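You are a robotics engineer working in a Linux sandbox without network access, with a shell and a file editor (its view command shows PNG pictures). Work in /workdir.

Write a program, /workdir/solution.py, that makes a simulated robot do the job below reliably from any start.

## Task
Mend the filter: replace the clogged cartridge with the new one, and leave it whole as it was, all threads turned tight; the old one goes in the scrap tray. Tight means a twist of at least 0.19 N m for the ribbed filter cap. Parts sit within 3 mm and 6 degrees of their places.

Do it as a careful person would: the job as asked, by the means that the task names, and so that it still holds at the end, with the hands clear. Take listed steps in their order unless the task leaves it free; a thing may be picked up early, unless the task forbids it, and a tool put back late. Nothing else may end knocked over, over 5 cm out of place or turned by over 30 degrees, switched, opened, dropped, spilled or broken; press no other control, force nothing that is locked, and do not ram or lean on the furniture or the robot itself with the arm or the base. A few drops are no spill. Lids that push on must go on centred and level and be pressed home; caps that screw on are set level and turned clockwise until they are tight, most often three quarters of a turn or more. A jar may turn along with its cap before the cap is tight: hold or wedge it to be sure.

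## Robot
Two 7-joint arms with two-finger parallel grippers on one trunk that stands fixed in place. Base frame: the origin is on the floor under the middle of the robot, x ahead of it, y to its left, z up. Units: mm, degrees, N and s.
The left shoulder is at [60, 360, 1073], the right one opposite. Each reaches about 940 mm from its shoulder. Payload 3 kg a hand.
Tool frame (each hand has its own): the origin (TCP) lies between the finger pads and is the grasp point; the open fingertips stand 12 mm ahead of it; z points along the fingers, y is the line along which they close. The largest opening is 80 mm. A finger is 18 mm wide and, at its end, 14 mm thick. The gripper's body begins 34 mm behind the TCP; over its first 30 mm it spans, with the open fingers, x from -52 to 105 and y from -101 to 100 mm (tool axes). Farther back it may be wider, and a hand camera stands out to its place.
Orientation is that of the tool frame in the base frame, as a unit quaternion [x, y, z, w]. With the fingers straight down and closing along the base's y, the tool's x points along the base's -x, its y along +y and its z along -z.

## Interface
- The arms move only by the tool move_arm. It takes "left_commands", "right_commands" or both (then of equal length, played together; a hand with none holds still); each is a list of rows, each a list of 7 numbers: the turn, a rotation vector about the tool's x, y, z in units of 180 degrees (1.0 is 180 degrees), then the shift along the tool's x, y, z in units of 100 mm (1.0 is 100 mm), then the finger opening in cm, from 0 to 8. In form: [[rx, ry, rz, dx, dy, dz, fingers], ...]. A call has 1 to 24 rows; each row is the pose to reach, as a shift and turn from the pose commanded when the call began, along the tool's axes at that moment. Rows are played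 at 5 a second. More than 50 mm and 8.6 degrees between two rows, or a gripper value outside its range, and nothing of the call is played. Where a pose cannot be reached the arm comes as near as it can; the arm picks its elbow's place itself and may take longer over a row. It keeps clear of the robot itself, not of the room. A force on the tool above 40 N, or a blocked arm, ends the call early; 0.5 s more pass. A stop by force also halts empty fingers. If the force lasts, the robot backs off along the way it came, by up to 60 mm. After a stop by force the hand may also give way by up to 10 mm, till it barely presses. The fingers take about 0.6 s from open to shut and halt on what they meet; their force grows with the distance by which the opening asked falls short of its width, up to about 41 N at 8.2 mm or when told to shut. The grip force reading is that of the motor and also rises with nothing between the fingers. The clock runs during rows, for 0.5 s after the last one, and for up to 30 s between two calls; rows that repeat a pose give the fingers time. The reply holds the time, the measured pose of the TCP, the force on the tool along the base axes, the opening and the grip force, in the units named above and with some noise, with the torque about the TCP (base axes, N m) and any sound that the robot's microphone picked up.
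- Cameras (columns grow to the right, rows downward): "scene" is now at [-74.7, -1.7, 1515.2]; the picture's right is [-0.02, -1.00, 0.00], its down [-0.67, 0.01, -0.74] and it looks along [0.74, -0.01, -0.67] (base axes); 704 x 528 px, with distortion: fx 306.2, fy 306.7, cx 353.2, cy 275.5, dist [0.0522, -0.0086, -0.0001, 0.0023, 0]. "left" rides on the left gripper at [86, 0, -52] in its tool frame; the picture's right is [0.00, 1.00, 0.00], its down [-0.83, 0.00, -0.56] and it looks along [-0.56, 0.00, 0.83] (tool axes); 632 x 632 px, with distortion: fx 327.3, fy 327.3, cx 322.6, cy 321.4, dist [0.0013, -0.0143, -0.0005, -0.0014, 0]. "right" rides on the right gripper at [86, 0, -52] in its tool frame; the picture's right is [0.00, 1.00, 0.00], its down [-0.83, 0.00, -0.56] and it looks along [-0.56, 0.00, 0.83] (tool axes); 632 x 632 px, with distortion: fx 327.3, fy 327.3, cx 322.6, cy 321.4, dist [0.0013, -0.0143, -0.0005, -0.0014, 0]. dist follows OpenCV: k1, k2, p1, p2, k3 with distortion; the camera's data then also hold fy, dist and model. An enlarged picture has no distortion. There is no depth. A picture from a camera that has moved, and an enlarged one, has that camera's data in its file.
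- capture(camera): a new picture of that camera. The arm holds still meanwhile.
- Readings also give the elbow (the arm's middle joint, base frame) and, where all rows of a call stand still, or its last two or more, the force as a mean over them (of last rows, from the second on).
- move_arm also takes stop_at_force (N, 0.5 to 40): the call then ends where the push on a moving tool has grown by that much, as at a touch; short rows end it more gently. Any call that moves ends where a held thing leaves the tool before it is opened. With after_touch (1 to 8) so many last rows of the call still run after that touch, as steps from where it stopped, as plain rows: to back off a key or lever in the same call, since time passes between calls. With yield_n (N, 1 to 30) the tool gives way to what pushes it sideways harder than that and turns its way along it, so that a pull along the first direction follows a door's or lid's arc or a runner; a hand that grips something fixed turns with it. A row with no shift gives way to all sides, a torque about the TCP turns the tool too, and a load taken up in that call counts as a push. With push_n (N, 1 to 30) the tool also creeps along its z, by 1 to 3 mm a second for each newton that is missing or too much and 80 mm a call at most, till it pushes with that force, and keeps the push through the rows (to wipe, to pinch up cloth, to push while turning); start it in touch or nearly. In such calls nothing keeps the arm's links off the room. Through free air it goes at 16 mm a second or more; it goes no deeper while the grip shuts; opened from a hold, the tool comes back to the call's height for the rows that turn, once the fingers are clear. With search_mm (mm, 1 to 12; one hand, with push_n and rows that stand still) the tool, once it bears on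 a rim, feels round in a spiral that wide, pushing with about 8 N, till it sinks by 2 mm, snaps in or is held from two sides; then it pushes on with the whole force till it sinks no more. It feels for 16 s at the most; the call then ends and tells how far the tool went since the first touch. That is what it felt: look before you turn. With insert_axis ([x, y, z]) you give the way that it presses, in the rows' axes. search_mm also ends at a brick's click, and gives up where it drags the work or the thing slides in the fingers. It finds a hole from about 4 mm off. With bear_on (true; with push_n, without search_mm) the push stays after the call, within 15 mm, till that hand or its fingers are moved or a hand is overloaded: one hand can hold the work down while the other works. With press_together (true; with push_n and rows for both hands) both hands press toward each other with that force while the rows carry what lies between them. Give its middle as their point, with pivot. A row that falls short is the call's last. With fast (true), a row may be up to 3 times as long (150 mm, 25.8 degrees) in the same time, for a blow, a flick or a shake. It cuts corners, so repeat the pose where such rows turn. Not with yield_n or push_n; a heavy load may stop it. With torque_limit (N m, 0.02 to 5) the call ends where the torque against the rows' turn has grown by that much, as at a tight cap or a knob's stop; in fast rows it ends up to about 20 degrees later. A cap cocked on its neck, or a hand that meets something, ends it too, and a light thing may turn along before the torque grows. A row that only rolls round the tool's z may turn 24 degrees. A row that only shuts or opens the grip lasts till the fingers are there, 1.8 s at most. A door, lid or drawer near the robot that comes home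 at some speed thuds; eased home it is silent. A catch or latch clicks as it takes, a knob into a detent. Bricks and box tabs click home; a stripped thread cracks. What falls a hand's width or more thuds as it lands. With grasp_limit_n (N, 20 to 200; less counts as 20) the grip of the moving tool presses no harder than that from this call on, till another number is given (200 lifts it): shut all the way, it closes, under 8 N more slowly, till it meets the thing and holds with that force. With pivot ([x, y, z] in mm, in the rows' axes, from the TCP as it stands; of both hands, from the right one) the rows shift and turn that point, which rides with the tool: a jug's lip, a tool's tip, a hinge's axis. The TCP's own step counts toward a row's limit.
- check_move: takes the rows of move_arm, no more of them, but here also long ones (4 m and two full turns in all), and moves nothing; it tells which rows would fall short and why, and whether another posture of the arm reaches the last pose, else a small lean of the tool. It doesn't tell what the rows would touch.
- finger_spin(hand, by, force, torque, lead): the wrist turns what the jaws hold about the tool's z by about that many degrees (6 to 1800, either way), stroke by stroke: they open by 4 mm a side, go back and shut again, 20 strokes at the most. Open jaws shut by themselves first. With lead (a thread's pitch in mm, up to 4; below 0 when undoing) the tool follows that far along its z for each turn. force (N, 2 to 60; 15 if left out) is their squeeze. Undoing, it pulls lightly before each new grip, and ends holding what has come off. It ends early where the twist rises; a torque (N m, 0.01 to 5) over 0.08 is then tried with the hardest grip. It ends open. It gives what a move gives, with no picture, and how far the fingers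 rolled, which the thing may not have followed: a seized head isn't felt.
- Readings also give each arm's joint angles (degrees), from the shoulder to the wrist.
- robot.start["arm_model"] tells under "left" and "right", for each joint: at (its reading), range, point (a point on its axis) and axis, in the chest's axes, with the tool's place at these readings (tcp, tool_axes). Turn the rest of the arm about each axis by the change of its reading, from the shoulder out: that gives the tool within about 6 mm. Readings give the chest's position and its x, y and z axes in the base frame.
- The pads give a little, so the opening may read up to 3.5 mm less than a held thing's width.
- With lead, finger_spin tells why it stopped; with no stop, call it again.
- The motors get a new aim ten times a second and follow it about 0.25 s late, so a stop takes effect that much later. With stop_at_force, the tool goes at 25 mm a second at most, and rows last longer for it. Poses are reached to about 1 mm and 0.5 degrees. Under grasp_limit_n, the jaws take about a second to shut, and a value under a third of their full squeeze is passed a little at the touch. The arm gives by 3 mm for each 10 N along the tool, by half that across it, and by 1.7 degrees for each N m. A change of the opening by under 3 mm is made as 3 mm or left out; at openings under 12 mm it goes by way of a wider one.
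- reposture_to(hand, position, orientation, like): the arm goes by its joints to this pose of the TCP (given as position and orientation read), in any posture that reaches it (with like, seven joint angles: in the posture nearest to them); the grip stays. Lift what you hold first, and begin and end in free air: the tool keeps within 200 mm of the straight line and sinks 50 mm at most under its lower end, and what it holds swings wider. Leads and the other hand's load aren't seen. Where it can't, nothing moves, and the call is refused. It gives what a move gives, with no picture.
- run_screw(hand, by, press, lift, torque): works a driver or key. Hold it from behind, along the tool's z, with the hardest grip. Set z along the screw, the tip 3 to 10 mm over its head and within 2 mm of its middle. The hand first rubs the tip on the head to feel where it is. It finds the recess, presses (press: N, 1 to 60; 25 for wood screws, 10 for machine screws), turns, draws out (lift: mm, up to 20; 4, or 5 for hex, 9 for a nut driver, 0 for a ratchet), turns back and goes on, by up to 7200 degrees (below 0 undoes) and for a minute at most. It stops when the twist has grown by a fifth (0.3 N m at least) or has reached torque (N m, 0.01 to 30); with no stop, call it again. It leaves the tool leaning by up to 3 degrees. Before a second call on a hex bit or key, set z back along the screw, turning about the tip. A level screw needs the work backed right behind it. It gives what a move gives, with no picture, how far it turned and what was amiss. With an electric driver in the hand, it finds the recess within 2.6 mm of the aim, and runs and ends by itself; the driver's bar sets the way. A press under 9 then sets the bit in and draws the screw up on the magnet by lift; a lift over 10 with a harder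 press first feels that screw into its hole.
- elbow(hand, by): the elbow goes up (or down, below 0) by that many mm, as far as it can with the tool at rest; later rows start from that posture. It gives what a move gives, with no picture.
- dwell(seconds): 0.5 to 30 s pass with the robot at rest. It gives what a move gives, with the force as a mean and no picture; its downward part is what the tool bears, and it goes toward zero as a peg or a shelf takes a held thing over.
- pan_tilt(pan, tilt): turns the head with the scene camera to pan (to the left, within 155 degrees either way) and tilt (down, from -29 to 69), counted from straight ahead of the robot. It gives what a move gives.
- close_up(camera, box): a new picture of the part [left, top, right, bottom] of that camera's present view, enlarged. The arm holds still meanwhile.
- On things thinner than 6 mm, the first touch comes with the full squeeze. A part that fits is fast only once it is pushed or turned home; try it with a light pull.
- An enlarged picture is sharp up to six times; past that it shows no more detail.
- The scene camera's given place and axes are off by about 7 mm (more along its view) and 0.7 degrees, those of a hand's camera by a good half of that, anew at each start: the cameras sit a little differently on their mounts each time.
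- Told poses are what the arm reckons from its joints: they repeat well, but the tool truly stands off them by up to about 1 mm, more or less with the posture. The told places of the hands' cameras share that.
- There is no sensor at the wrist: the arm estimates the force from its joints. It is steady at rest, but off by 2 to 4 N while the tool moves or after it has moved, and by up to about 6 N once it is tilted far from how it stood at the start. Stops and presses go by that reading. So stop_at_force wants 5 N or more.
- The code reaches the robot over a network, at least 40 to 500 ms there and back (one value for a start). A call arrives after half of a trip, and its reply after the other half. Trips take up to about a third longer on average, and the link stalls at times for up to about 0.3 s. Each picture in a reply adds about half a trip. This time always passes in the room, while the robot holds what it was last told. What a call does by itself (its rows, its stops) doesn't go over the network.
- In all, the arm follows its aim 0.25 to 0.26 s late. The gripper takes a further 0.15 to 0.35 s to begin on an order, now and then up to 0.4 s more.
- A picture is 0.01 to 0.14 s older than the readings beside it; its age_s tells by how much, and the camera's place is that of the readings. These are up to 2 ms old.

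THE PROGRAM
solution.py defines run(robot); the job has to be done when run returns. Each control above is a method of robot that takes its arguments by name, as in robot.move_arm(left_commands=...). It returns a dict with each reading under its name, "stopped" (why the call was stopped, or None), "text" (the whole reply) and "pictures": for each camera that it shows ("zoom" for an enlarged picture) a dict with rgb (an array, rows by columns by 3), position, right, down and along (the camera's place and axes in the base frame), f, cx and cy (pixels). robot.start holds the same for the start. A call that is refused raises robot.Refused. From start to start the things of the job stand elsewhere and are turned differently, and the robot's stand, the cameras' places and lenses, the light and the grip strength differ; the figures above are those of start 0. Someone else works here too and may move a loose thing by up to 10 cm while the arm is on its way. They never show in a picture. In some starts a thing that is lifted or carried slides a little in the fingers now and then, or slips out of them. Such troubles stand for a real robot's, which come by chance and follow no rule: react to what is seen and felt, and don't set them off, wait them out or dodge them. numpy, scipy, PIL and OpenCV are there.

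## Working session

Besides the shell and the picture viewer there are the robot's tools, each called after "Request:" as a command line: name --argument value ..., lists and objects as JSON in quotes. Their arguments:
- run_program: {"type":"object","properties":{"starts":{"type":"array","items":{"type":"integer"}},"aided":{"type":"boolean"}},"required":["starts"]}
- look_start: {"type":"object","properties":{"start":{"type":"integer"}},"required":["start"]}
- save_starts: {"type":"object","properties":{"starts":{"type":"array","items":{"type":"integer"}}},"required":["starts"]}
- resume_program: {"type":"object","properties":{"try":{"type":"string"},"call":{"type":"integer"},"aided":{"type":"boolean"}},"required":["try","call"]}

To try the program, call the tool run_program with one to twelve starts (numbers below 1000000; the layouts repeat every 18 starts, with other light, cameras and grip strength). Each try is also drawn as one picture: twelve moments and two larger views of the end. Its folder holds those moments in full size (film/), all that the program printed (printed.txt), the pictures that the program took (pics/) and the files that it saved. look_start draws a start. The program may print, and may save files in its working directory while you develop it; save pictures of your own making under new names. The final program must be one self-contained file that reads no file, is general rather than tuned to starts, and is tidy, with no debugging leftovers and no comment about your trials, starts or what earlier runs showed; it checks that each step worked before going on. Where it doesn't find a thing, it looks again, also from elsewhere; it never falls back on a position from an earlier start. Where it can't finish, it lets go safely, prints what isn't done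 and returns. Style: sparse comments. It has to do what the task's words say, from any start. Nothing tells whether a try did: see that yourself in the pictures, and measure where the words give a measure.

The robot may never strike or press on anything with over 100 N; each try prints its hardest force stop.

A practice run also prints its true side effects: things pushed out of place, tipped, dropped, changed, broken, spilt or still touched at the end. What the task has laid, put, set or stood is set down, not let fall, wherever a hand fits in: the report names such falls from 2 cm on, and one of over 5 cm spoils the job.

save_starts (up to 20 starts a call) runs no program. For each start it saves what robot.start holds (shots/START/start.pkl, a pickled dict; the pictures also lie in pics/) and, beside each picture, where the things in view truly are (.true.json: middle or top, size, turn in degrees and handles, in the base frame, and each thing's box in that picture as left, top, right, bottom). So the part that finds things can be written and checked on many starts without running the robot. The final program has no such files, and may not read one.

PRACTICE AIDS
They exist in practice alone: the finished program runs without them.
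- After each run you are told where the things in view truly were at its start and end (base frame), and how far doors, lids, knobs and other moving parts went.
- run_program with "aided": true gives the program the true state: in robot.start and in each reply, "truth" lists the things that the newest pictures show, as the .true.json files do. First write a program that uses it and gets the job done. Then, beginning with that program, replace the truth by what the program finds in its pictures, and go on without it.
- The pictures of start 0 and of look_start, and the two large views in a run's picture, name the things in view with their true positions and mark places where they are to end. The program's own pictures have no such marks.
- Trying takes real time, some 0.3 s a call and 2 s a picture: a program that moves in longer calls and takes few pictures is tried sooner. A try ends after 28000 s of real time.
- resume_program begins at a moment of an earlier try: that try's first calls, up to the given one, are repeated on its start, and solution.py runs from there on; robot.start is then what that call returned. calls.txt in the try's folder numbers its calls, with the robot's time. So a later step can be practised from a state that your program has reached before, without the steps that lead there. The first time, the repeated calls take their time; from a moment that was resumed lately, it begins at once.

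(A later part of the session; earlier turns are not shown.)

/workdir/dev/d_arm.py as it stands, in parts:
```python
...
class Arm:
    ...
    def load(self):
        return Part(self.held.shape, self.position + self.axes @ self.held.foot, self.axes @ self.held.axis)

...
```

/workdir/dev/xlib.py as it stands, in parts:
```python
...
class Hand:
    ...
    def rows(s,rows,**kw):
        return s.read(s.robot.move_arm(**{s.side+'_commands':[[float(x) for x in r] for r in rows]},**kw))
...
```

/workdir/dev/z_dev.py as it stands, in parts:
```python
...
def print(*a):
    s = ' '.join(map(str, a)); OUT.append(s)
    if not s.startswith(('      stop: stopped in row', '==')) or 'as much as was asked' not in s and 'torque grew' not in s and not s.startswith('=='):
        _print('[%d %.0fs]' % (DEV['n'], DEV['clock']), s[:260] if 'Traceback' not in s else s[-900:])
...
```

```bash
cd /workdir; cat > dev/slip.py <<'E'
import pickle,sys,numpy as np
np.set_printoptions(precision=0,suppress=True,linewidth=220)
for d in sys.argv[1:]:
    try: C=pickle.load(open(d+'/rec.pkl','rb'))['calls']
    except Exception: continue
    for i,(n,kw,r) in enumerate(C):
        if 'left the tool' in (r.get('stopped') or ''):
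            side='left' if 'left_commands' in kw else 'right'
            print(d)
            for j in range(i-3,i+8):
                n,kw,r=C[j]; rows=kw.get(side+'_commands',[[0]*7])
                print('  ',j,n[:5],'%.1f'%r.get('clock',0),len(rows),np.array(rows[-1])*[180,180,180,100,100,100,10],np.array(r.get(side+'_position',0)),r.get(side+'_grip_width'),r.get('heard',''),[(t['name'][:9],t['centre'],t['tilt']) for t in r.get('truth',[]) if t['name'] in('cartridge','ribbed filter cap') and 'centre' in t and j>=i-1],(r.get('stopped') or '')[:18])
E
python3 dev/slip.py runs/020_start1{06,08,11,12} runs/018_start30 | cut -c1-210
```

```text
runs/020_start106
   224 move_ 577.2 2 [0. 0. 0. 0. 0. 0. 0.] [ 761. -330.  793.] 53.5  [] 
   225 move_ 580.2 10 [  0.   0.   0.   0.   0. -12.   0.] [ 761. -330.  805.] 53.5  [] 
   226 move_ 582.0 4 [  0.   0.   0.  -0.   0. -18.   0.] [ 760. -330.  822.] 53.5  [('cartridge', [790.0, -137.0, 837.0], 0), ('ribbed fi', [760.0, -330.0, 803.0], 0)] 
   227 move_ 584.5 8 [   0.    0.    0.    0.    0. -150.    0.] [ 760. -330.  965.] 0.0 thud [('cartridge', [790.0, -137.0, 837.0], 0), ('ribbed fi', [941.0, -181.0, 769.0], 91)] stopped in row 6 (
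   228 move_ 586.3 2 [ 0.  0.  0.  0.  0.  0. 30.] [ 760. -330.  965.] 30.1  [('cartridge', [790.0, -137.0, 837.0], 0), ('ribbed fi', [931.0, -170.0, 767.0], 90)] 
   229 move_ 588.1 4 [ 0.  0.  0.  0. -0. -5. 30.] [ 760. -330.  969.] 30.1  [('cartridge', [790.0, -137.0, 837.0], 0), ('ribbed fi', [931.0, -170.0, 767.0], 90)] 
   230 move_ 593.7 23 [   0.   -0. -102.  -13.  195.    4.   30.] [ 790. -137.  966.] 30.1  [('cartridge', [790.0, -137.0, 837.0], 0), ('ribbed fi', [931.0, -170.0, 767.0], 90)] 
   231 captu 0.0 1 [0 0 0 0 0 0 0] 0 None  [('cartridge', [790.0, -137.0, 837.0], 0), ('ribbed fi', [931.0, -170.0, 767.0], 90)] 
   232 move_ 599.2 18 [  0.   0.  80.  -1.  -0. -14.  30.] [ 790. -136.  980.] 30.1  [('cartridge', [790.0, -137.0, 837.0], 0), ('ribbed fi', [931.0, -170.0, 767.0], 90)] 
   233 captu 0.0 1 [0 0 0 0 0 0 0] 0 None  [('cartridge', [790.0, -137.0, 837.0], 0), ('ribbed fi', [931.0, -170.0, 767.0], 90)] 
   234 move_ 605.4 16 [  -0.   -0.  -65.   86. -176.   89.   30.] [ 760. -330.  891.] 30.1  [('cartridge', [790.0, -137.0, 837.0], 0), ('ribbed fi', [931.0, -170.0, 767.0], 90)] 
runs/020_start108
   212 move_ 449.4 2 [0. 0. 0. 0. 0. 0. 0.] [ 766. -279.  768.] 53.1  [] 
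   213 move_ 452.0 10 [  0.   0.   0.   4.  -0. -11.   0.] [ 766. -279.  780.] 53.1  [] 
   214 move_ 453.5 4 [  0.   0.   0.   6.  -0. -17.   0.] [ 766. -279.  798.] 53.1  [('cartridge', [741.0, -124.0, 837.0], 0), ('ribbed fi', [761.0, -296.0, 797.0], 90)] 
   215 move_ 455.2 10 [   0.    0.    0.   64.   -0. -179.    0.] [ 766. -280.  881.] 0.0  [('cartridge', [741.0, -124.0, 837.0], 0), ('ribbed fi', [717.0, -283.0, 767.0], 90)] stopped in row 4 (
   216 move_ 456.8 2 [ 0.  0.  0.  0.  0.  0. 30.] [ 766. -280.  881.] 29.9  [('cartridge', [741.0, -124.0, 837.0], 0), ('ribbed fi', [586.0, -546.0, 767.0], 90)] 
   217 move_ 459.2 9 [  0.   0.   0.  27.  -0. -75.  30.] [ 766. -280.  961.] 29.9 thud, thud [('cartridge', [741.0, -124.0, 837.0], 0), ('ribbed fi', [523.0, -928.0, 29.0], 94)] 
   218 move_ 461.7 9 [   4.  -19.  -26. -131.   70.  -51.   30.] [ 741. -125.  966.] 29.9  [('cartridge', [741.0, -124.0, 837.0], 0), ('ribbed fi', [128.0, -734.0, 27.0], 90)] 
   219 captu 0.0 1 [0 0 0 0 0 0 0] 0 None  [('cartridge', [741.0, -124.0, 837.0], 0), ('ribbed fi', [108.0, -724.0, 27.0], 90)] 
   220 move_ 466.5 18 [  0.  -0.  80.   0.  -0. -15.  30.] [ 741. -125.  980.] 29.9  [('cartridge', [741.0, -124.0, 837.0], 0), ('ribbed fi', [-149.0, -595.0, 27.0], 90)] 
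   221 captu 0.0 1 [0 0 0 0 0 0 0] 0 None  [('cartridge', [741.0, -124.0, 837.0], 0), ('ribbed fi', [-149.0, -595.0, 27.0], 90)] 
   222 move_ 471.7 16 [   0.   -0.  -67.   27. -154.   88.   30.] [ 766. -279.  893.] 29.9  [('cartridge', [741.0, -124.0, 837.0], 0), ('ribbed fi', [-149.0, -595.0, 27.0], 90)] 
runs/020_start111
   132 move_ 277.3 13 [ 0. -0.  0. -0. -0. 45. 55.] [ 719. -304.  838.] 55.2  [] 
   133 move_ 279.4 2 [0. 0. 0. 0. 0. 0. 0.] [ 719. -304.  838.] 33.5  [] 
   134 move_ 282.0 10 [  0.   0.   0.   0.   0. -12.   0.] [ 719. -304.  850.] 33.5  [('cartridge', [719.0, -304.0, 806.0], 0), ('ribbed fi', [701.0, -420.0, 773.0], 0)] 
   135 move_ 283.4 4 [  0.   0.   0.   0.   0. -18.   0.] [ 719. -304.  868.] 19.8  [('cartridge', [719.0, -303.0, 794.0], 1), ('ribbed fi', [701.0, -420.0, 773.0], 0)] stopped in row 4 (
   136 move_ 284.8 2 [ 0.  0.  0.  0.  0.  0. 35.] [ 719. -304.  868.] 35.0  [('cartridge', [720.0, -303.0, 794.0], 0), ('ribbed fi', [701.0, -420.0, 773.0], 0)] 
   137 move_ 287.4 10 [  0.   0.   0.   0.   0. -93.  35.] [ 719. -304.  962.] 35.0  [('cartridge', [720.0, -303.0, 794.0], 0), ('ribbed fi', [701.0, -420.0, 773.0], 0)] 
   138 move_ 292.4 22 [  0.   0. -96. -43. 155.  41.  35.] [ 759. -148.  921.] 35.0  [('cartridge', [720.0, -303.0, 794.0], 0), ('ribbed fi', [701.0, -420.0, 773.0], 0)] 
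   139 captu 0.0 1 [0 0 0 0 0 0 0] 0 None  [('cartridge', [720.0, -303.0, 794.0], 0), ('ribbed fi', [701.0, -420.0, 773.0], 0)] 
   140 move_ 296.9 18 [ -0.  -0.  80.  -0.   1. -14.  35.] [ 758. -148.  934.] 35.0  [('cartridge', [720.0, -303.0, 794.0], 0), ('ribbed fi', [701.0, -420.0, 773.0], 0)] 
   141 captu 0.0 1 [0 0 0 0 0 0 0] 0 None  [('cartridge', [720.0, -303.0, 794.0], 0), ('ribbed fi', [701.0, -420.0, 773.0], 0)] 
   142 move_ 301.5 16 [  -0.    0.  -68.   83. -138.   30.   35.] [ 718. -304.  904.] 35.0  [('cartridge', [720.0, -303.0, 794.0], 0), ('ribbed fi', [701.0, -420.0, 773.0], 0)] 
runs/020_start112
   159 move_ 330.0 2 [0. 0. 0. 0. 0. 0. 0.] [592.  -8. 838.] 33.2  [] 
   160 move_ 332.6 10 [ -0.   0.   0.  -0.  -0. -12.   0.] [592.  -8. 850.] 32.2  [] 
   161 move_ 334.0 4 [ -0.   0.   0.  -0.   0. -18.   0.] [592.  -8. 868.] 32.2  [('cartridge', [592.0, -8.0, 813.0], 0), ('ribbed fi', [760.0, -180.0, 773.0], 0)] 
   162 move_ 335.6 7 [  -0.    0.    0.   -0.   -0. -110.    0.] [592.  -9. 979.] 0.3  [('cartridge', [674.0, 45.0, 771.0], 86), ('ribbed fi', [760.0, -180.0, 773.0], 0)] stopped in row 6 (
   163 move_ 336.9 2 [ 0.  0.  0.  0.  0.  0. 30.] [592.  -9. 979.] 30.1  [('cartridge', [524.0, 265.0, 756.0], 86), ('ribbed fi', [760.0, -180.0, 773.0], 0)] 
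   164 move_ 338.3 4 [ 0.  0.  0. -0. -0. -5. 30.] [592.  -9. 984.] 30.1 thud, thud [('cartridge', [519.0, 334.0, 17.0], 90), ('ribbed fi', [760.0, -180.0, 773.0], 0)] 
   165 move_ 342.5 18 [  -0.    0.  -76. -147.  -65.   64.   30.] [751.  17. 920.] 30.1  [('cartridge', [519.0, 334.0, 17.0], 90), ('ribbed fi', [760.0, -180.0, 773.0], 0)] 
   166 captu 0.0 1 [0 0 0 0 0 0 0] 0 None  [('cartridge', [519.0, 334.0, 17.0], 90), ('ribbed fi', [760.0, -180.0, 773.0], 0)] 
   167 move_ 347.0 18 [  0.  -0.  80.  -1.   0. -14.  30.] [751.  17. 934.] 30.1  [('cartridge', [519.0, 334.0, 17.0], 90), ('ribbed fi', [760.0, -180.0, 773.0], 0)] 
   168 captu 0.0 1 [0 0 0 0 0 0 0] 0 None  [('cartridge', [519.0, 334.0, 17.0], 90), ('ribbed fi', [760.0, -180.0, 773.0], 0)] 
   169 move_ 352.0 19 [  0.  -0. -85. 152.  54.  31.  30.] [592.  -9. 904.] 30.1  [('cartridge', [519.0, 334.0, 17.0], 90), ('ribbed fi', [760.0, -180.0, 773.0], 0)] 
runs/018_start30
   132 move_ 340.6 2 [0. 0. 0. 0. 0. 0. 0.] [ 515. -397.  838.] 33.7  [] 
   133 move_ 343.7 10 [  0.   0.   0.  -0.  -0. -12.   0.] [ 514. -397.  850.] 33.7  [] 
   134 move_ 345.5 4 [  0.   0.   0.  -0.  -0. -18.   0.] [ 515. -397.  868.] 33.7  [('cartridge', [514.0, -398.0, 824.0], 0), ('ribbed fi', [670.0, -330.0, 773.0], 0)] 
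   135 move_ 347.5 7 [   0.    0.    0.   -0.   -0. -120.    0.] [ 515. -398.  976.] 23.8  [('cartridge', [494.0, -385.0, 796.0], 25), ('ribbed fi', [670.0, -330.0, 773.0], 0)] stopped in row 5 (
   136 move_ 349.4 2 [ 0.  0.  0.  0.  0.  0. 39.] [ 514. -398.  976.] 38.9  [('cartridge', [488.0, -323.0, 757.0], 90), ('ribbed fi', [670.0, -330.0, 773.0], 0)] 
   137 move_ 351.4 4 [ 0.  0.  0. -0.  0. -5. 39.] [ 515. -398.  981.] 38.9  [('cartridge', [488.0, -323.0, 757.0], 90), ('ribbed fi', [670.0, -330.0, 773.0], 0)] 
   138 move_ 357.3 24 [  -0.    0. -108. -128.  261.   61.   39.] [ 689. -166.  921.] 38.9  [('cartridge', [488.0, -323.0, 757.0], 90), ('ribbed fi', [670.0, -330.0, 773.0], 0)] 
   139 captu 0.0 1 [0 0 0 0 0 0 0] 0 None  [('cartridge', [488.0, -323.0, 757.0], 90), ('ribbed fi', [670.0, -330.0, 773.0], 0)] 
   140 move_ 363.1 18 [ -0.  -0.  80.  -1.   0. -14.  39.] [ 690. -165.  935.] 38.9  [('cartridge', [488.0, -323.0, 757.0], 90), ('ribbed fi', [670.0, -330.0, 773.0], 0)] 
   141 captu 0.0 1 [0 0 0 0 0 0 0] 0 None  [('cartridge', [488.0, -323.0, 757.0], 90), ('ribbed fi', [670.0, -330.0, 773.0], 0)] 
   142 move_ 368.2 14 [  -0.   -0.  -58.  236. -171.   30.   39.] [ 514. -398.  905.] 38.9  [('cartridge', [488.0, -323.0, 757.0], 90), ('ribbed fi', [670.0, -330.0, 773.0], 0)] 
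```

```bash
cd /workdir && ls dev runs | head -80 && wc -l dev/*.py && cat dev/build.sh && cat dev/a_head.py dev/b_shapes.py
```

```text
dev:
a_head.py
b_shapes.py
build.sh
c_vision.py
calls.py
colstat.py
d_arm.py
e_world.py
elb.py
f_hands.py
g_job.py
kin.py
lv.py
mont.py
q5.py
slides.py
slip.py
sub.py
t1.py
t2.py
t3.py
t4.py
t5.py
tv.py
x1.py
x2.py
x_cfg.py
x_drop.py
xlib.py
z_dev.py

runs:
002_start1
003_start1
004_start1
005_start1
006_start1
007_start1
008_start1
010_start13
011_start13
012_start13
013_start13
014_start1
014_start2
014_start3
014_start4
015_start0
015_start13
015_start9
016_start1
016_start10
016_start11
016_start12
016_start14
016_start2
016_start3
016_start4
016_start5
016_start6
016_start7
016_start8
017_start5
018_start15
018_start16
018_start17
018_start19
018_start20
018_start21
018_start22
018_start23
018_start24
018_start26
018_start30
018_start7
019_start100
019_start101
019_start102
019_start103
   49 dev/a_head.py
  111 dev/b_shapes.py
  230 dev/c_vision.py
   11 dev/calls.py
   16 dev/colstat.py
  139 dev/d_arm.py
  199 dev/e_world.py
   11 dev/elb.py
  398 dev/f_hands.py
  282 dev/g_job.py
   27 dev/kin.py
   42 dev/lv.py
   12 dev/mont.py
   11 dev/q5.py
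   24 dev/slides.py
   12 dev/slip.py
    7 dev/sub.py
   18 dev/t1.py
   36 dev/t2.py
   14 dev/t3.py
   12 dev/t4.py
   10 dev/t5.py
   18 dev/tv.py
   37 dev/x1.py
   17 dev/x2.py
    3 dev/x_cfg.py
   31 dev/x_drop.py
   48 dev/xlib.py
   56 dev/z_dev.py
 1881 total
#!/bin/sh
# build.sh [dev|final]
cd /workdir/dev
if [ "$1" = final ]; then
  cat a_head.py b_shapes.py c_vision.py d_arm.py e_world.py f_hands.py g_job.py | python3 strip.py > ../solution.py
else
  cat a_head.py b_shapes.py c_vision.py d_arm.py e_world.py f_hands.py g_job.py z_dev.py $2 > ../solution.py
fi
python3 -m py_compile ../solution.py && wc -l ../solution.py
"""Replaces the clogged cartridge of the washer filter. Units: mm, degrees, N."""
import itertools
import math
from collections import Counter, namedtuple

import cv2
import numpy as np
from scipy.spatial.transform import Rotation

UP = np.array([0.0, 0.0, 1.0])
norm = np.linalg.norm


def unit(v):
    return v / np.maximum(norm(v, axis=-1, keepdims=True), 1e-9)


def turn(vector):
    return Rotation.from_rotvec(vector, degrees=True).as_matrix()


def angle(a, b):
    return math.degrees(math.acos(np.clip(a @ b, -1, 1)))


def frame(axis):
    """Axes with z along the given one and y level."""
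    y = unit(np.cross(UP, axis)) if norm(axis[:2]) > 1e-4 else np.array([0.0, 1.0, 0.0])
    return np.column_stack([np.cross(y, axis), y, axis])


def swing(a, b):
    """The shortest rotation vector that takes direction a to b."""
    return unit(np.cross(a, b)) * angle(a, b)


def pointing(yaw, tilt=0.0):
    """Tool axes with the fingers down, leaning by tilt toward the direction yaw."""
    return turn(UP * yaw) @ turn([0, -tilt, 0]) @ np.diag([-1.0, 1.0, -1.0])


def ramp(x, low, high):
    return np.clip((x - low) / (high - low), 0, 1)


class Trouble(Exception):
    """A step did not work out and has to be tried afresh."""


# ---------------------------------------------------------------- shapes

class Shape:
    """A round solid made of pieces: (colour, outline as (radius, height) pairs).
    leans: the angles from upright at which it can rest on a table."""

    def __init__(self, name, leans, *pieces):
        self.name, self.leans = name, leans
        self.members = {self: 0.0}
        self.pieces = [(colour, np.array(line, float)) for colour, line in pieces]
        self.corners = np.vstack([line for _, line in self.pieces])
        self.radius, self.height = self.corners.max(0)
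        self.section = np.zeros((int(self.height * 4) + 24, int(self.radius * 4) + 24), np.uint8)
        for _, line in self.pieces:
            cv2.fillPoly(self.section, [np.int32(np.round(line * 4) + [0, 12])], 1)
        self.section = cv2.erode(self.section, np.ones((5, 5), np.uint8)) > 0

    def under(self, other, height):
        """This shape and another that stands on it at that height, taken as one."""
        both = Shape(self.name, (0,), *self.pieces, *[(c, line + [0, height]) for c, line in other.pieces])
        both.members = {**self.members, other: height}
        return both


class Part(namedtuple("Part", "shape foot axis")):
    """A shape somewhere in the room."""

    def point(self, height):
        return self.foot + height * self.axis

    @property
    def middle(self):
        return self.point(self.shape.height / 2)

    @property
    def top(self):
        return self.point(self.shape.height)

    @property
    def lean(self):
        return angle(self.axis, UP)

    def shifted(self, shift):
        return self._replace(foot=self.foot + shift)

    def flipped(self):
        return Part(self.shape, self.top, -self.axis)

    def carrying(self, shape, height):
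        return Part(shape, self.point(height), self.axis)

    def surface(self):
        """A few points all over the outside."""
        a = np.arange(0, 6.2, np.pi / 6)
        ring = np.column_stack([np.cos(a), np.sin(a)]) @ frame(self.axis).T[:2] * self.shape.radius
        return np.vstack([self.point(h) + ring for h in np.linspace(0, self.shape.height, 4)])

    def contains(self, points):
        d = points - self.foot
        h = d @ self.axis
        r = np.sqrt(np.maximum(np.einsum("...i,...i", d, d) - h * h, 0))
        rows, columns = self.shape.section.shape
        return self.shape.section[np.clip(h * 4 + 12.5, 0, rows - 1).astype(int),
                                  np.minimum(r * 4 + 0.5, columns - 1).astype(int)]

    def edges(self, eye, spacing):
        """Points on the rims and flanks as seen from eye, with their tangents and colours."""
        axes = frame(self.axis)
        e = (eye - self.foot) @ axes
        bearing, distance = math.atan2(e[1], e[0]), max(math.hypot(e[0], e[1]), 1e-6)
        points, tangents, colours = [], [], []
        for colour, line in self.shape.pieces:
            if colour is None:
                continue
            before = sum(map(len, points))
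            for r, h in line[line[:, 0] > 0]:
                a = bearing + np.linspace(0, 2 * np.pi, int(6.3 * r / spacing) + 6, endpoint=False)
                points.append(np.column_stack([r * np.cos(a), r * np.sin(a), np.full_like(a, h)]))
                tangents.append(np.column_stack([-np.sin(a), np.cos(a), 0 * a]))
            for (r0, h0), (r1, h1) in zip(line, line[1:]):
                if h1 - h0 < 3:
                    continue
                cosine = (r0 + (r1 - r0) / (h1 - h0) * (e[2] - h0)) / distance
                for side in (-1, 1) if abs(cosine) < 1 else ():
                    a = bearing + side * math.acos(cosine)
                    p, q = (np.array([r * math.cos(a), r * math.sin(a), h]) for r, h in ((r0, h0), (r1, h1)))
                    t = np.linspace(0, 1, int((h1 - h0) / spacing) + 3)[1:-1, None]
                    points.append(p + t * (q - p))
                    tangents.append(0 * t + unit(q - p))
            colours += [colour] * (sum(map(len, points)) - before)
        return np.vstack(points) @ axes.T + self.foot, np.vstack(tangents) @ axes.T, np.array(colours)


BLUE, WHITE, BROWN, BLACK, RED, GREEN = range(6)
CARTRIDGE_OUTLINE = [(6.5, 0), (16.8, 0.5), (16.8, 107.3), (6.5, 108.1)]
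NEW = Shape("new cartridge", (0, 90), (WHITE, CARTRIDGE_OUTLINE))
OLD = Shape("old cartridge", (0, 90), (BROWN, CARTRIDGE_OUTLINE))
CAP = Shape("cap", (0, 90, 180),
            (BLUE, [(23, 0), (27.1, 0), (27.1, 60), (23.8, 66), (0, 66), (0, 63), (22.9, 63)]))
STOPPER = Shape("stopper", (0, 37, 120, 180),
                (BLACK, [(0, 0), (5.7, 0), (5.7, 8), (16.3, 8.1), (16.2, 12), (7.9, 12.1), (7.8, 26.7), (0, 27)]))
BODY = Shape("filter", (0,),
             (BLUE, [(0, 10), (28.2, 10), (28.2, 40.5), (0, 41)]),
             (None, [(0, 0), (22, 0), (22, 105), (0, 105)]),
             (BLUE, [(19.6, 105.2), (26.8, 105.1), (26.9, 108.9), (22.1, 109), (22.1, 124.7), (20.1, 125.1)]))
# Heights of the parts' feet in the whole filter.
SEATS = {OLD: 43.0, NEW: 43.0, STOPPER: 143.0, CAP: 109.0}
THREAD, PITCH = 9.0, 3.0
CLOSED = BODY.under(CAP, SEATS[CAP])
```

```bash
cd /workdir && cat dev/c_vision.py dev/d_arm.py
```

```text
# ---------------------------------------------------------------- vision

Edges = namedtuple("Edges", "points normals colours outer")


def sample(image, pixels):
    flat = np.float32(pixels).reshape(-1, pixels.shape[-2], 2)
    values = cv2.remap(image, flat, None, cv2.INTER_LINEAR, borderMode=cv2.BORDER_REPLICATE)
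    return values.reshape(pixels.shape[:-1] + image.shape[2:])


class Camera:
    """What is learnt about a camera: how it sits on its mount, and the table's colour in it."""

    def __init__(self, name):
        self.name = name
        self.error = np.zeros(6)
        self.table_colour = None


class View:
    """A picture with its geometry and colour classes. jaws: pose and opening of its hand."""

    def __init__(self, camera, picture, jaws=None):
        self.camera, self.jaws = camera, jaws
        self.told_eye = np.array(picture["position"], float)
        self.told_axes = np.column_stack([picture[k] for k in ("right", "down", "along")])
        self.f = np.array([picture["f"], picture.get("fy", picture["f"])])
        self.centre = np.array([picture["cx"], picture["cy"]])
        self.dist = picture.get("dist", np.zeros(5))
        rgb = np.float32(picture["rgb"])
        self.size = np.array(rgb.shape[1::-1])
        self.tone = np.sqrt(rgb + 4) * 16
        self.blurred = {}
        smooth = cv2.GaussianBlur(rgb, (0, 0), 0.9) + 4
        u, v = (np.log(smooth[..., k] / smooth[..., 1]) for k in (0, 2))
        greenish = (u < -0.12) & (v < -0.1)
        if camera.table_colour is None or greenish.mean() > 0.1:
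            camera.table_colour = np.median(smooth[greenish], 0)
        red, green, blue = camera.table_colour
        u, v = u - math.log(red / green) - 0.24, v - math.log(blue / green) - 0.14
        light = smooth.max(2) / green
        is_blue = ramp(v - u, 0.22, 0.38) * ramp(v, 0.05, 0.2)
        grey = ramp(u, -0.18, -0.1) * ramp(v, -0.35, -0.2) * (1 - is_blue)
        self.classes = np.float32(np.dstack([
            is_blue,
            grey * ramp(u, 0.35, 0.2) * ramp(light, 0.4, 0.6),
            ramp(u, 0.12, 0.28) * ramp(v + 0.45 * u, 0.05, -0.1),
            grey * ramp(u, 0.85, 0.65) * ramp(light, 0.8, 0.6),
            ramp(u, 0.6, 0.8) * ramp(v, -0.55, -0.4),
            ramp(u, -0.1, -0.16) * ramp(v, 0.05, -0.03)]))

    def pose(self, error=None):
        error = self.camera.error if error is None else error
        return self.told_eye + self.told_axes @ error[:3], self.told_axes @ turn(error[3:])

    @property
    def eye(self):
        return self.pose()[0]

    def project(self, points, error=None):
        eye, axes = self.pose(error)
        c = (points - eye) @ axes
        x, y = (np.clip(c[..., k] / np.maximum(c[..., 2], 1), -1.6, 1.6) for k in (0, 1))
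        k1, k2, p1, p2, k3 = self.dist
        r2 = x * x + y * y
        radial = 1 + r2 * (k1 + r2 * (k2 + r2 * k3))
        return np.stack([x * radial + 2 * p1 * x * y + p2 * (r2 + 2 * x * x),
                         y * radial + 2 * p2 * x * y + p1 * (r2 + 2 * y * y)], -1) * self.f + self.centre

    def shows(self, pixels):
        return ((pixels > 2) & (pixels < self.size - 3)).all(-1)

    def scale(self, point):
        """Pixels to the mm at that point."""
        eye, axes = self.pose()
        return self.f[0] / max((point - eye) @ axes[:, 2], 30)

    def soft(self, sigma):
        sigma = 0.6 * 1.2 ** round(math.log(max(sigma / 0.6, 1), 1.2))
        if sigma not in self.blurred:
            self.blurred = dict(list(self.blurred.items())[-2:])
            self.blurred[sigma] = cv2.GaussianBlur(self.tone, (0, 0), sigma)
        return self.blurred[sigma]

    def in_hand(self, points):
        position, axes, opening = self.jaws
        x, y, z = np.moveaxis((points - position) @ axes, -1, 0)
        y = np.abs(y) - opening / 2
        finger = (abs(x) < 11) & (z < 13) & (y > 0.5) & (y < 17 + 0.8 * np.maximum(-z - 5, 0))
        return finger | ((z < -33) & (abs(x) < 35) & (y < 70))

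    def edges(self, part, others=(), spacing=2.5):
        """The part's edges that can be seen here; normals of outer ones point away from it."""
        eye = self.eye
        points, tangents, colours = part.edges(eye, spacing)
        rays = unit(eye - points)
        steps = np.arange(1.0, 125, 1.5)[:, None]
        ahead = points[:, None] + steps * rays[:, None]
        hidden = part.contains(ahead).any(1)
        for other in others:
            hidden |= other.contains(ahead).any(1)
        if self.jaws:
            hidden |= self.in_hand(ahead[:, ::2][:, :25]).any(1)
        points, tangents, colours, rays = (a[~hidden] for a in (points, tangents, colours, rays))
        normals = unit(np.cross(tangents, rays))
        line = np.arange(-110, 110, 2.0)[:, None] * rays[:, None]

        def covered(offset):
            return part.contains((points + offset * normals)[:, None] + line).any(1)

        plus, minus = covered(2), covered(-2)
        normals[plus] *= -1
        return Edges(points, normals, colours, (plus != minus) & ~covered(0.1))

    def across(self, edges):
        at = self.project(edges.points)
        return at, unit(self.project(edges.points + 0.1 * edges.normals) - at)

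    def match(self, edges, shifts, reach):
        """For each shift of the part, how well its outline parts its colour from another."""
        edges = Edges(*(a[edges.outer] for a in edges))
        if len(edges.points) < 8:
            return np.zeros(len(shifts))
        gap = max(reach * self.scale(edges.points.mean(0)), 1.2)
        step = gap * self.across(edges)[1]
        at = self.project(edges.points + shifts[:, None])
        image = self.soft(gap / 2.5)
        contrast = norm(sample(image, at + step) - sample(image, at - step), axis=-1)
        inside, outside = (self.classes[p[..., 1], p[..., 0], edges.colours] for p in
                           (np.clip(at + s * step + 0.5, 0, self.size - 1).astype(int) for s in (-1, 1)))
        seen = self.shows(at)
        merit = inside * np.maximum(contrast / (contrast + 25), 0.8 * (1 - outside)) * seen
        return merit.sum(1) / np.maximum(seen.sum(1), 0.7 * seen.shape[1])

    def trace(self, edges, reach):
        """The picture's own edges within reach: their pixels, directions and weights."""
        at, normals = self.across(edges)
        if not len(at):
            return at, normals, np.zeros(0)
        width = max(reach * self.scale(edges.points.mean(0)), 1.5)
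        offsets = np.linspace(-width, width, 21)
        gap = max(width / 6, 0.7)
        pixels = at[:, None] + offsets[:, None] * normals[:, None]
        along = gap * 1.5 * normals[:, None, ::-1] * [1, -1]
        image = self.soft(gap * 0.8)
        change = sum(sample(image, pixels + k * along + gap * normals[:, None])
                     - sample(image, pixels + k * along - gap * normals[:, None]) for k in (-1, 0, 1))
        strength = norm(change, axis=-1) / 3
        peaks = (strength[:, 1:-1] > strength[:, :-2]) & (strength[:, 1:-1] >= strength[:, 2:])
        best = np.argmax(peaks * strength[:, 1:-1] * np.exp(-(offsets[1:-1] / width) ** 2), 1) + 1
        rows = np.arange(len(at))
        a, b, c = (strength[rows, best + k] for k in (-1, 0, 1))
        found = offsets[best] + np.clip((a - c) / (2 * np.minimum(a - 2 * b + c, -1e-6)), -0.5, 0.5) * width / 10
        weights = peaks.any(1) * self.shows(at) * ramp(b, 3, 18)
        return at + found[:, None] * normals, normals, weights


def moved(part, change):
    rotation = turn(frame(part.axis)[:, :2] @ change[3:5])
    axis = rotation @ part.axis
    return Part(part.shape, part.middle + change[:3] - axis * part.shape.height / 2, axis), rotation


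def fit(views, part, others=(), give=(10, 10, 10, 5, 5), reaches=(3, 2, 1, 0.7), camera=None):
    """Lays the part on the pictures' edges. give: how far its place (mm) and lean (degrees)
    may be off. With camera, that camera's mounting error is found as well."""
    spread = np.r_[give, (4, 4, 4, 0.5, 0.5, 0.5) if camera else ()]
    first, x = part, np.r_[np.zeros(5), camera.error if camera else ()]
    for reach in reaches:
        traces = []
        for view in views:
            edges = view.edges(part, others)
            local = (edges.points - part.middle) @ moved(first, x)[1]
            traces.append((view, local, view.scale(part.middle), *view.trace(edges, reach)))
        weights = np.concatenate([t[-1] for t in traces])

        def misses(x):
            now, rotation = moved(first, x)
            return np.concatenate([
                ((view.project(local @ rotation.T + now.middle, x[5:] if view.camera is camera else None)
                  - found) * normals).sum(1) / scale for view, local, scale, found, normals, _ in traces])

        for _ in range(4):
            miss = misses(x)
            slopes = np.column_stack([(misses(x + 0.01 * e) - miss) / 0.01 for e in np.eye(len(x))])
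            w = weights / (1 + (miss / (0.35 * reach)) ** 2) / reach ** 2
            x = x - np.linalg.solve(slopes.T * w @ slopes + np.diag(spread ** -2.0),
                                    slopes.T * w @ miss + x / spread ** 2)
        part = moved(first, x)[0]
        if camera:
            camera.error = x[5:]
    return part


def merit(view, part, others=(), reach=1.2):
    return view.match(view.edges(part, others), np.zeros((1, 3)), reach)[0]


def likeness(views, part, others):
    """Like merit, but counts the inner edges too: they tell poses with the same outline apart."""
    return np.mean([merit(view, part, others) + view.trace(view.edges(part, others), 1)[2].mean() / 2
                    for view in views])


def slide(views, part, span, others=(), directions=np.eye(3)[:2]):
    """The part shifted by up to span along the directions to where it matches best."""
    while span > 2.5:
        line = np.linspace(-span, span, 17)
        shifts = np.array(list(itertools.product(line, repeat=len(directions)))) @ directions
        scores = sum(view.match(view.edges(part, others, 4), shifts, max(span / 8, 1.5)) for view in views)
        part = part.shifted(shifts[np.argmax(scores - 1e-4 * norm(shifts, axis=1))])
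        span /= 4
    return part


def follow(views, part, others, span, directions):
    """(merit, part): the part where it is expected or, if that matches clearly better, shifted and tilted."""
    def rated(start, give, reaches):
        found = fit(views, start, others, give, reaches)
        return np.mean([merit(view, found, others) for view in views]), found

    best, shifted = rated(part, (1, 1, 1, 2, 2), (2, 1, 0.7)), slide(views, part, span, others, directions)
    for lean, gain in ((2, 0.05), (12, 0.12)) if span else ():
        other = rated(shifted, (2, 2, 2, lean, lean), (5, 3, 2, 1, 0.7))
        if other[0] > best[0] + gain:
            best = other
    return best


# ---------------------------------------------------------------- arms

def pose_for(grip, part, axes):
    """The tool pose, close to those axes, that has the part where grip has it in the tool's axes."""
    axes = turn(swing(axes @ grip.axis, part.axis)) @ axes
    return part.foot - axes @ grip.foot, axes


class Arm:
    def __init__(self, robot, side):
        self.robot, self.side = robot, side
        self.model = {k: np.array(v, float) for k, v in robot.start["arm_model"][side].items()}
        self.chest = np.array(robot.start["chest position"], float)
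        self.shoulder = self.chest + self.model["point"][0]
        self.wrist_sense = np.sign(self.model["axis"][6] @ self.model["tool_axes"][2])
        self.camera = Camera(side)
        self.opening = 80.0
        self.held = self.held_width = None
        self.read(robot.start)
        self.aim = self.position, self.axes

    def read(self, reply):
        self.position, self.joints, self.torque, self.width, quaternion = (
            np.array(reply[f"{self.side}_{k}"], float)
            for k in ("position", "joint angles", "ft_torque", "grip_width", "orientation"))
        self.axes = Rotation.from_quat(quaternion).as_matrix()
        return reply

    def bearing(self, point):
        x, y = (point - self.shoulder)[:2]
        return math.degrees(math.atan2(y, x))

    def solve(self, position, axes):
        """Joint angles for a tool pose, or None where it is not comfortably within reach."""
        m = self.model
        if norm(position - 207 * axes[:, 2] - self.shoulder) > 825:
            return None
        q = m["at"] * [1, 1, 0, 1, 0, 1, 1]
        for _ in range(40):
            rotation, shift, columns = np.eye(3), self.chest, []
            for axis, point, step in zip(m["axis"], m["point"], turn(unit(m["axis"]) * (q - m["at"])[:, None])):
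                columns.append((rotation @ axis, rotation @ point + shift))
                rotation, shift = rotation @ step, shift + rotation @ (point - step @ point)
            tool = rotation @ m["tcp"] + shift
            twist = Rotation.from_matrix(axes @ m["tool_axes"] @ rotation.T).as_rotvec()
            miss = np.r_[position - tool, 250 * twist]
            if norm(miss) < 0.5:
                break
            spins, points = np.array(columns).transpose(1, 0, 2)
            jacobian = np.hstack([np.cross(spins, tool - points), 250 * spins]).T * [1, 1, 0.3, 1, 1, 1, 1]
            step = np.degrees(jacobian.T @ np.linalg.solve(jacobian @ jacobian.T + 100 * np.eye(6), miss))
            step *= [1, 1, 0.3, 1, 1, 1, 1]
            q += step * min(1, 25 / abs(step).max())
        low, high = m["range"].T
        q[6] = (q[6] - low[6] + 16) % 360 + low[6] - 16
        margin = np.array([8, 8, 8, 6, 8, 8, 25])
        return q if norm(miss) < 0.5 and q[3] > 26 and ((q > low + margin) & (q < high - margin)).all() else None

    def play(self, steps, **options):
        """steps: (rotation vector, shift) in the tool's axes. Returns why it stopped, if it did."""
        rows = [[*map(float, np.r_[np.divide(w, 180), np.divide(d, 100)]), self.opening / 10] for w, d in steps]
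        reply = self.read(self.robot.move_arm(**{self.side + "_commands": rows}, **options))
        (position, axes), (rotation, shift) = self.aim, steps[-1]
        position, axes = position + axes @ shift, axes @ turn(rotation)
        trust = 1 if reply["stopped"] or "out of reach" in reply["text"] else 0.3 if norm(shift) > 10 else 0
        self.aim = (position + trust * (self.position - position),
                    axes @ turn(trust * Rotation.from_matrix(axes.T @ self.axes).as_rotvec(degrees=True)))
        if self.held and ("left the tool" in reply["text"] or self.width < self.held_width - 6):
            name, self.held = self.held.shape.name, None
            raise Trouble(f"the {name} slipped out of the fingers")
        if "out of reach" in reply["text"]:
            raise Trouble(f"the {self.side} arm fell short")
        return reply["stopped"]

    def jaws(self, opening, **options):
        if opening > 0:
            self.held = None
        self.opening = float(min(opening, 80))
        self.play([(0 * UP, 0 * UP)] * 2, **options)

    def way(self, position, axes):
        """The swing and the roll to those axes; the roll goes the way that the wrist allows."""
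        relative = self.aim[1].T @ axes
        lean = swing(UP, relative[:, 2])
        roll = Rotation.from_matrix(turn(-lean) @ relative).as_rotvec(degrees=True)[2]
        goal = self.solve(position, axes) if abs(roll) > 25 else None
        if goal is not None:
            roll += 360 * round(((goal[6] - self.joints[6]) * self.wrist_sense - roll) / 360)
        return lean, roll

    def move(self, position, axes=None, step=30.0, **options):
        axes = self.aim[1] if axes is None else axes
        while True:
            shift = (position - self.aim[0]) @ self.aim[1]
            lean, roll = self.way(position, axes)
            rows = max(norm(shift) / step, math.hypot(norm(lean), roll) / 6)
            share = min(1.0, 18 / max(rows, 1), 120 / max(abs(roll), 1))
            t = np.linspace(0, 1, math.ceil(rows * share * 1.2) + 1 + (rows < 1))[1:]
            t = share * (t - np.sin(2 * np.pi * t) / 25)
            steps = [(Rotation.from_matrix(turn(lean * k) @ turn(UP * roll * k)).as_rotvec(degrees=True), shift * k)
                     for k in t]
            stopped = self.play(steps + steps[-1:] * 2, **options)
            if stopped and not options:
                raise Trouble(f"the {self.side} arm was stopped")
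            if stopped or share == 1:
                return stopped

    def rise(self, distance, step=15.0, **options):
        return self.move(self.aim[0] + UP * distance, step=step, **options)

    def straighten(self):
        """Takes the usual posture for the present pose, with the elbow on top."""
        joints = self.solve(*self.aim)
        if joints is not None and abs(joints - self.joints).max() > 3:
            self.read(self.robot.reposture_to(hand=self.side, position=self.aim[0].tolist(), like=joints.tolist(),
                                              orientation=Rotation.from_matrix(self.aim[1]).as_quat().tolist()))
            self.aim = self.position, self.axes

    def roll(self, degrees, advance=0.0, rate=18.0, **options):
        t = np.linspace(0, 1, math.ceil(abs(degrees) / rate) + 1)[1:]
        return self.play([(UP * degrees * k, UP * advance * k) for k in np.r_[t, 1]], **options)

    @property
    def twist(self):
        """The torque with which the tool's clockwise roll is resisted."""
        return -self.torque @ self.axes[:, 2]

    @property
    def load(self):
        return Part(self.held.shape, self.position + self.axes @ self.held.foot, self.axes @ self.held.axis)

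    def hold(self, part):
        self.held = Part(part.shape, (part.foot - self.position) @ self.axes, part.axis @ self.axes)

    def look(self):
        picture = self.robot.capture(camera=self.side)["pictures"][self.side]
        return View(self.camera, picture, (self.position, self.axes, self.width))
```

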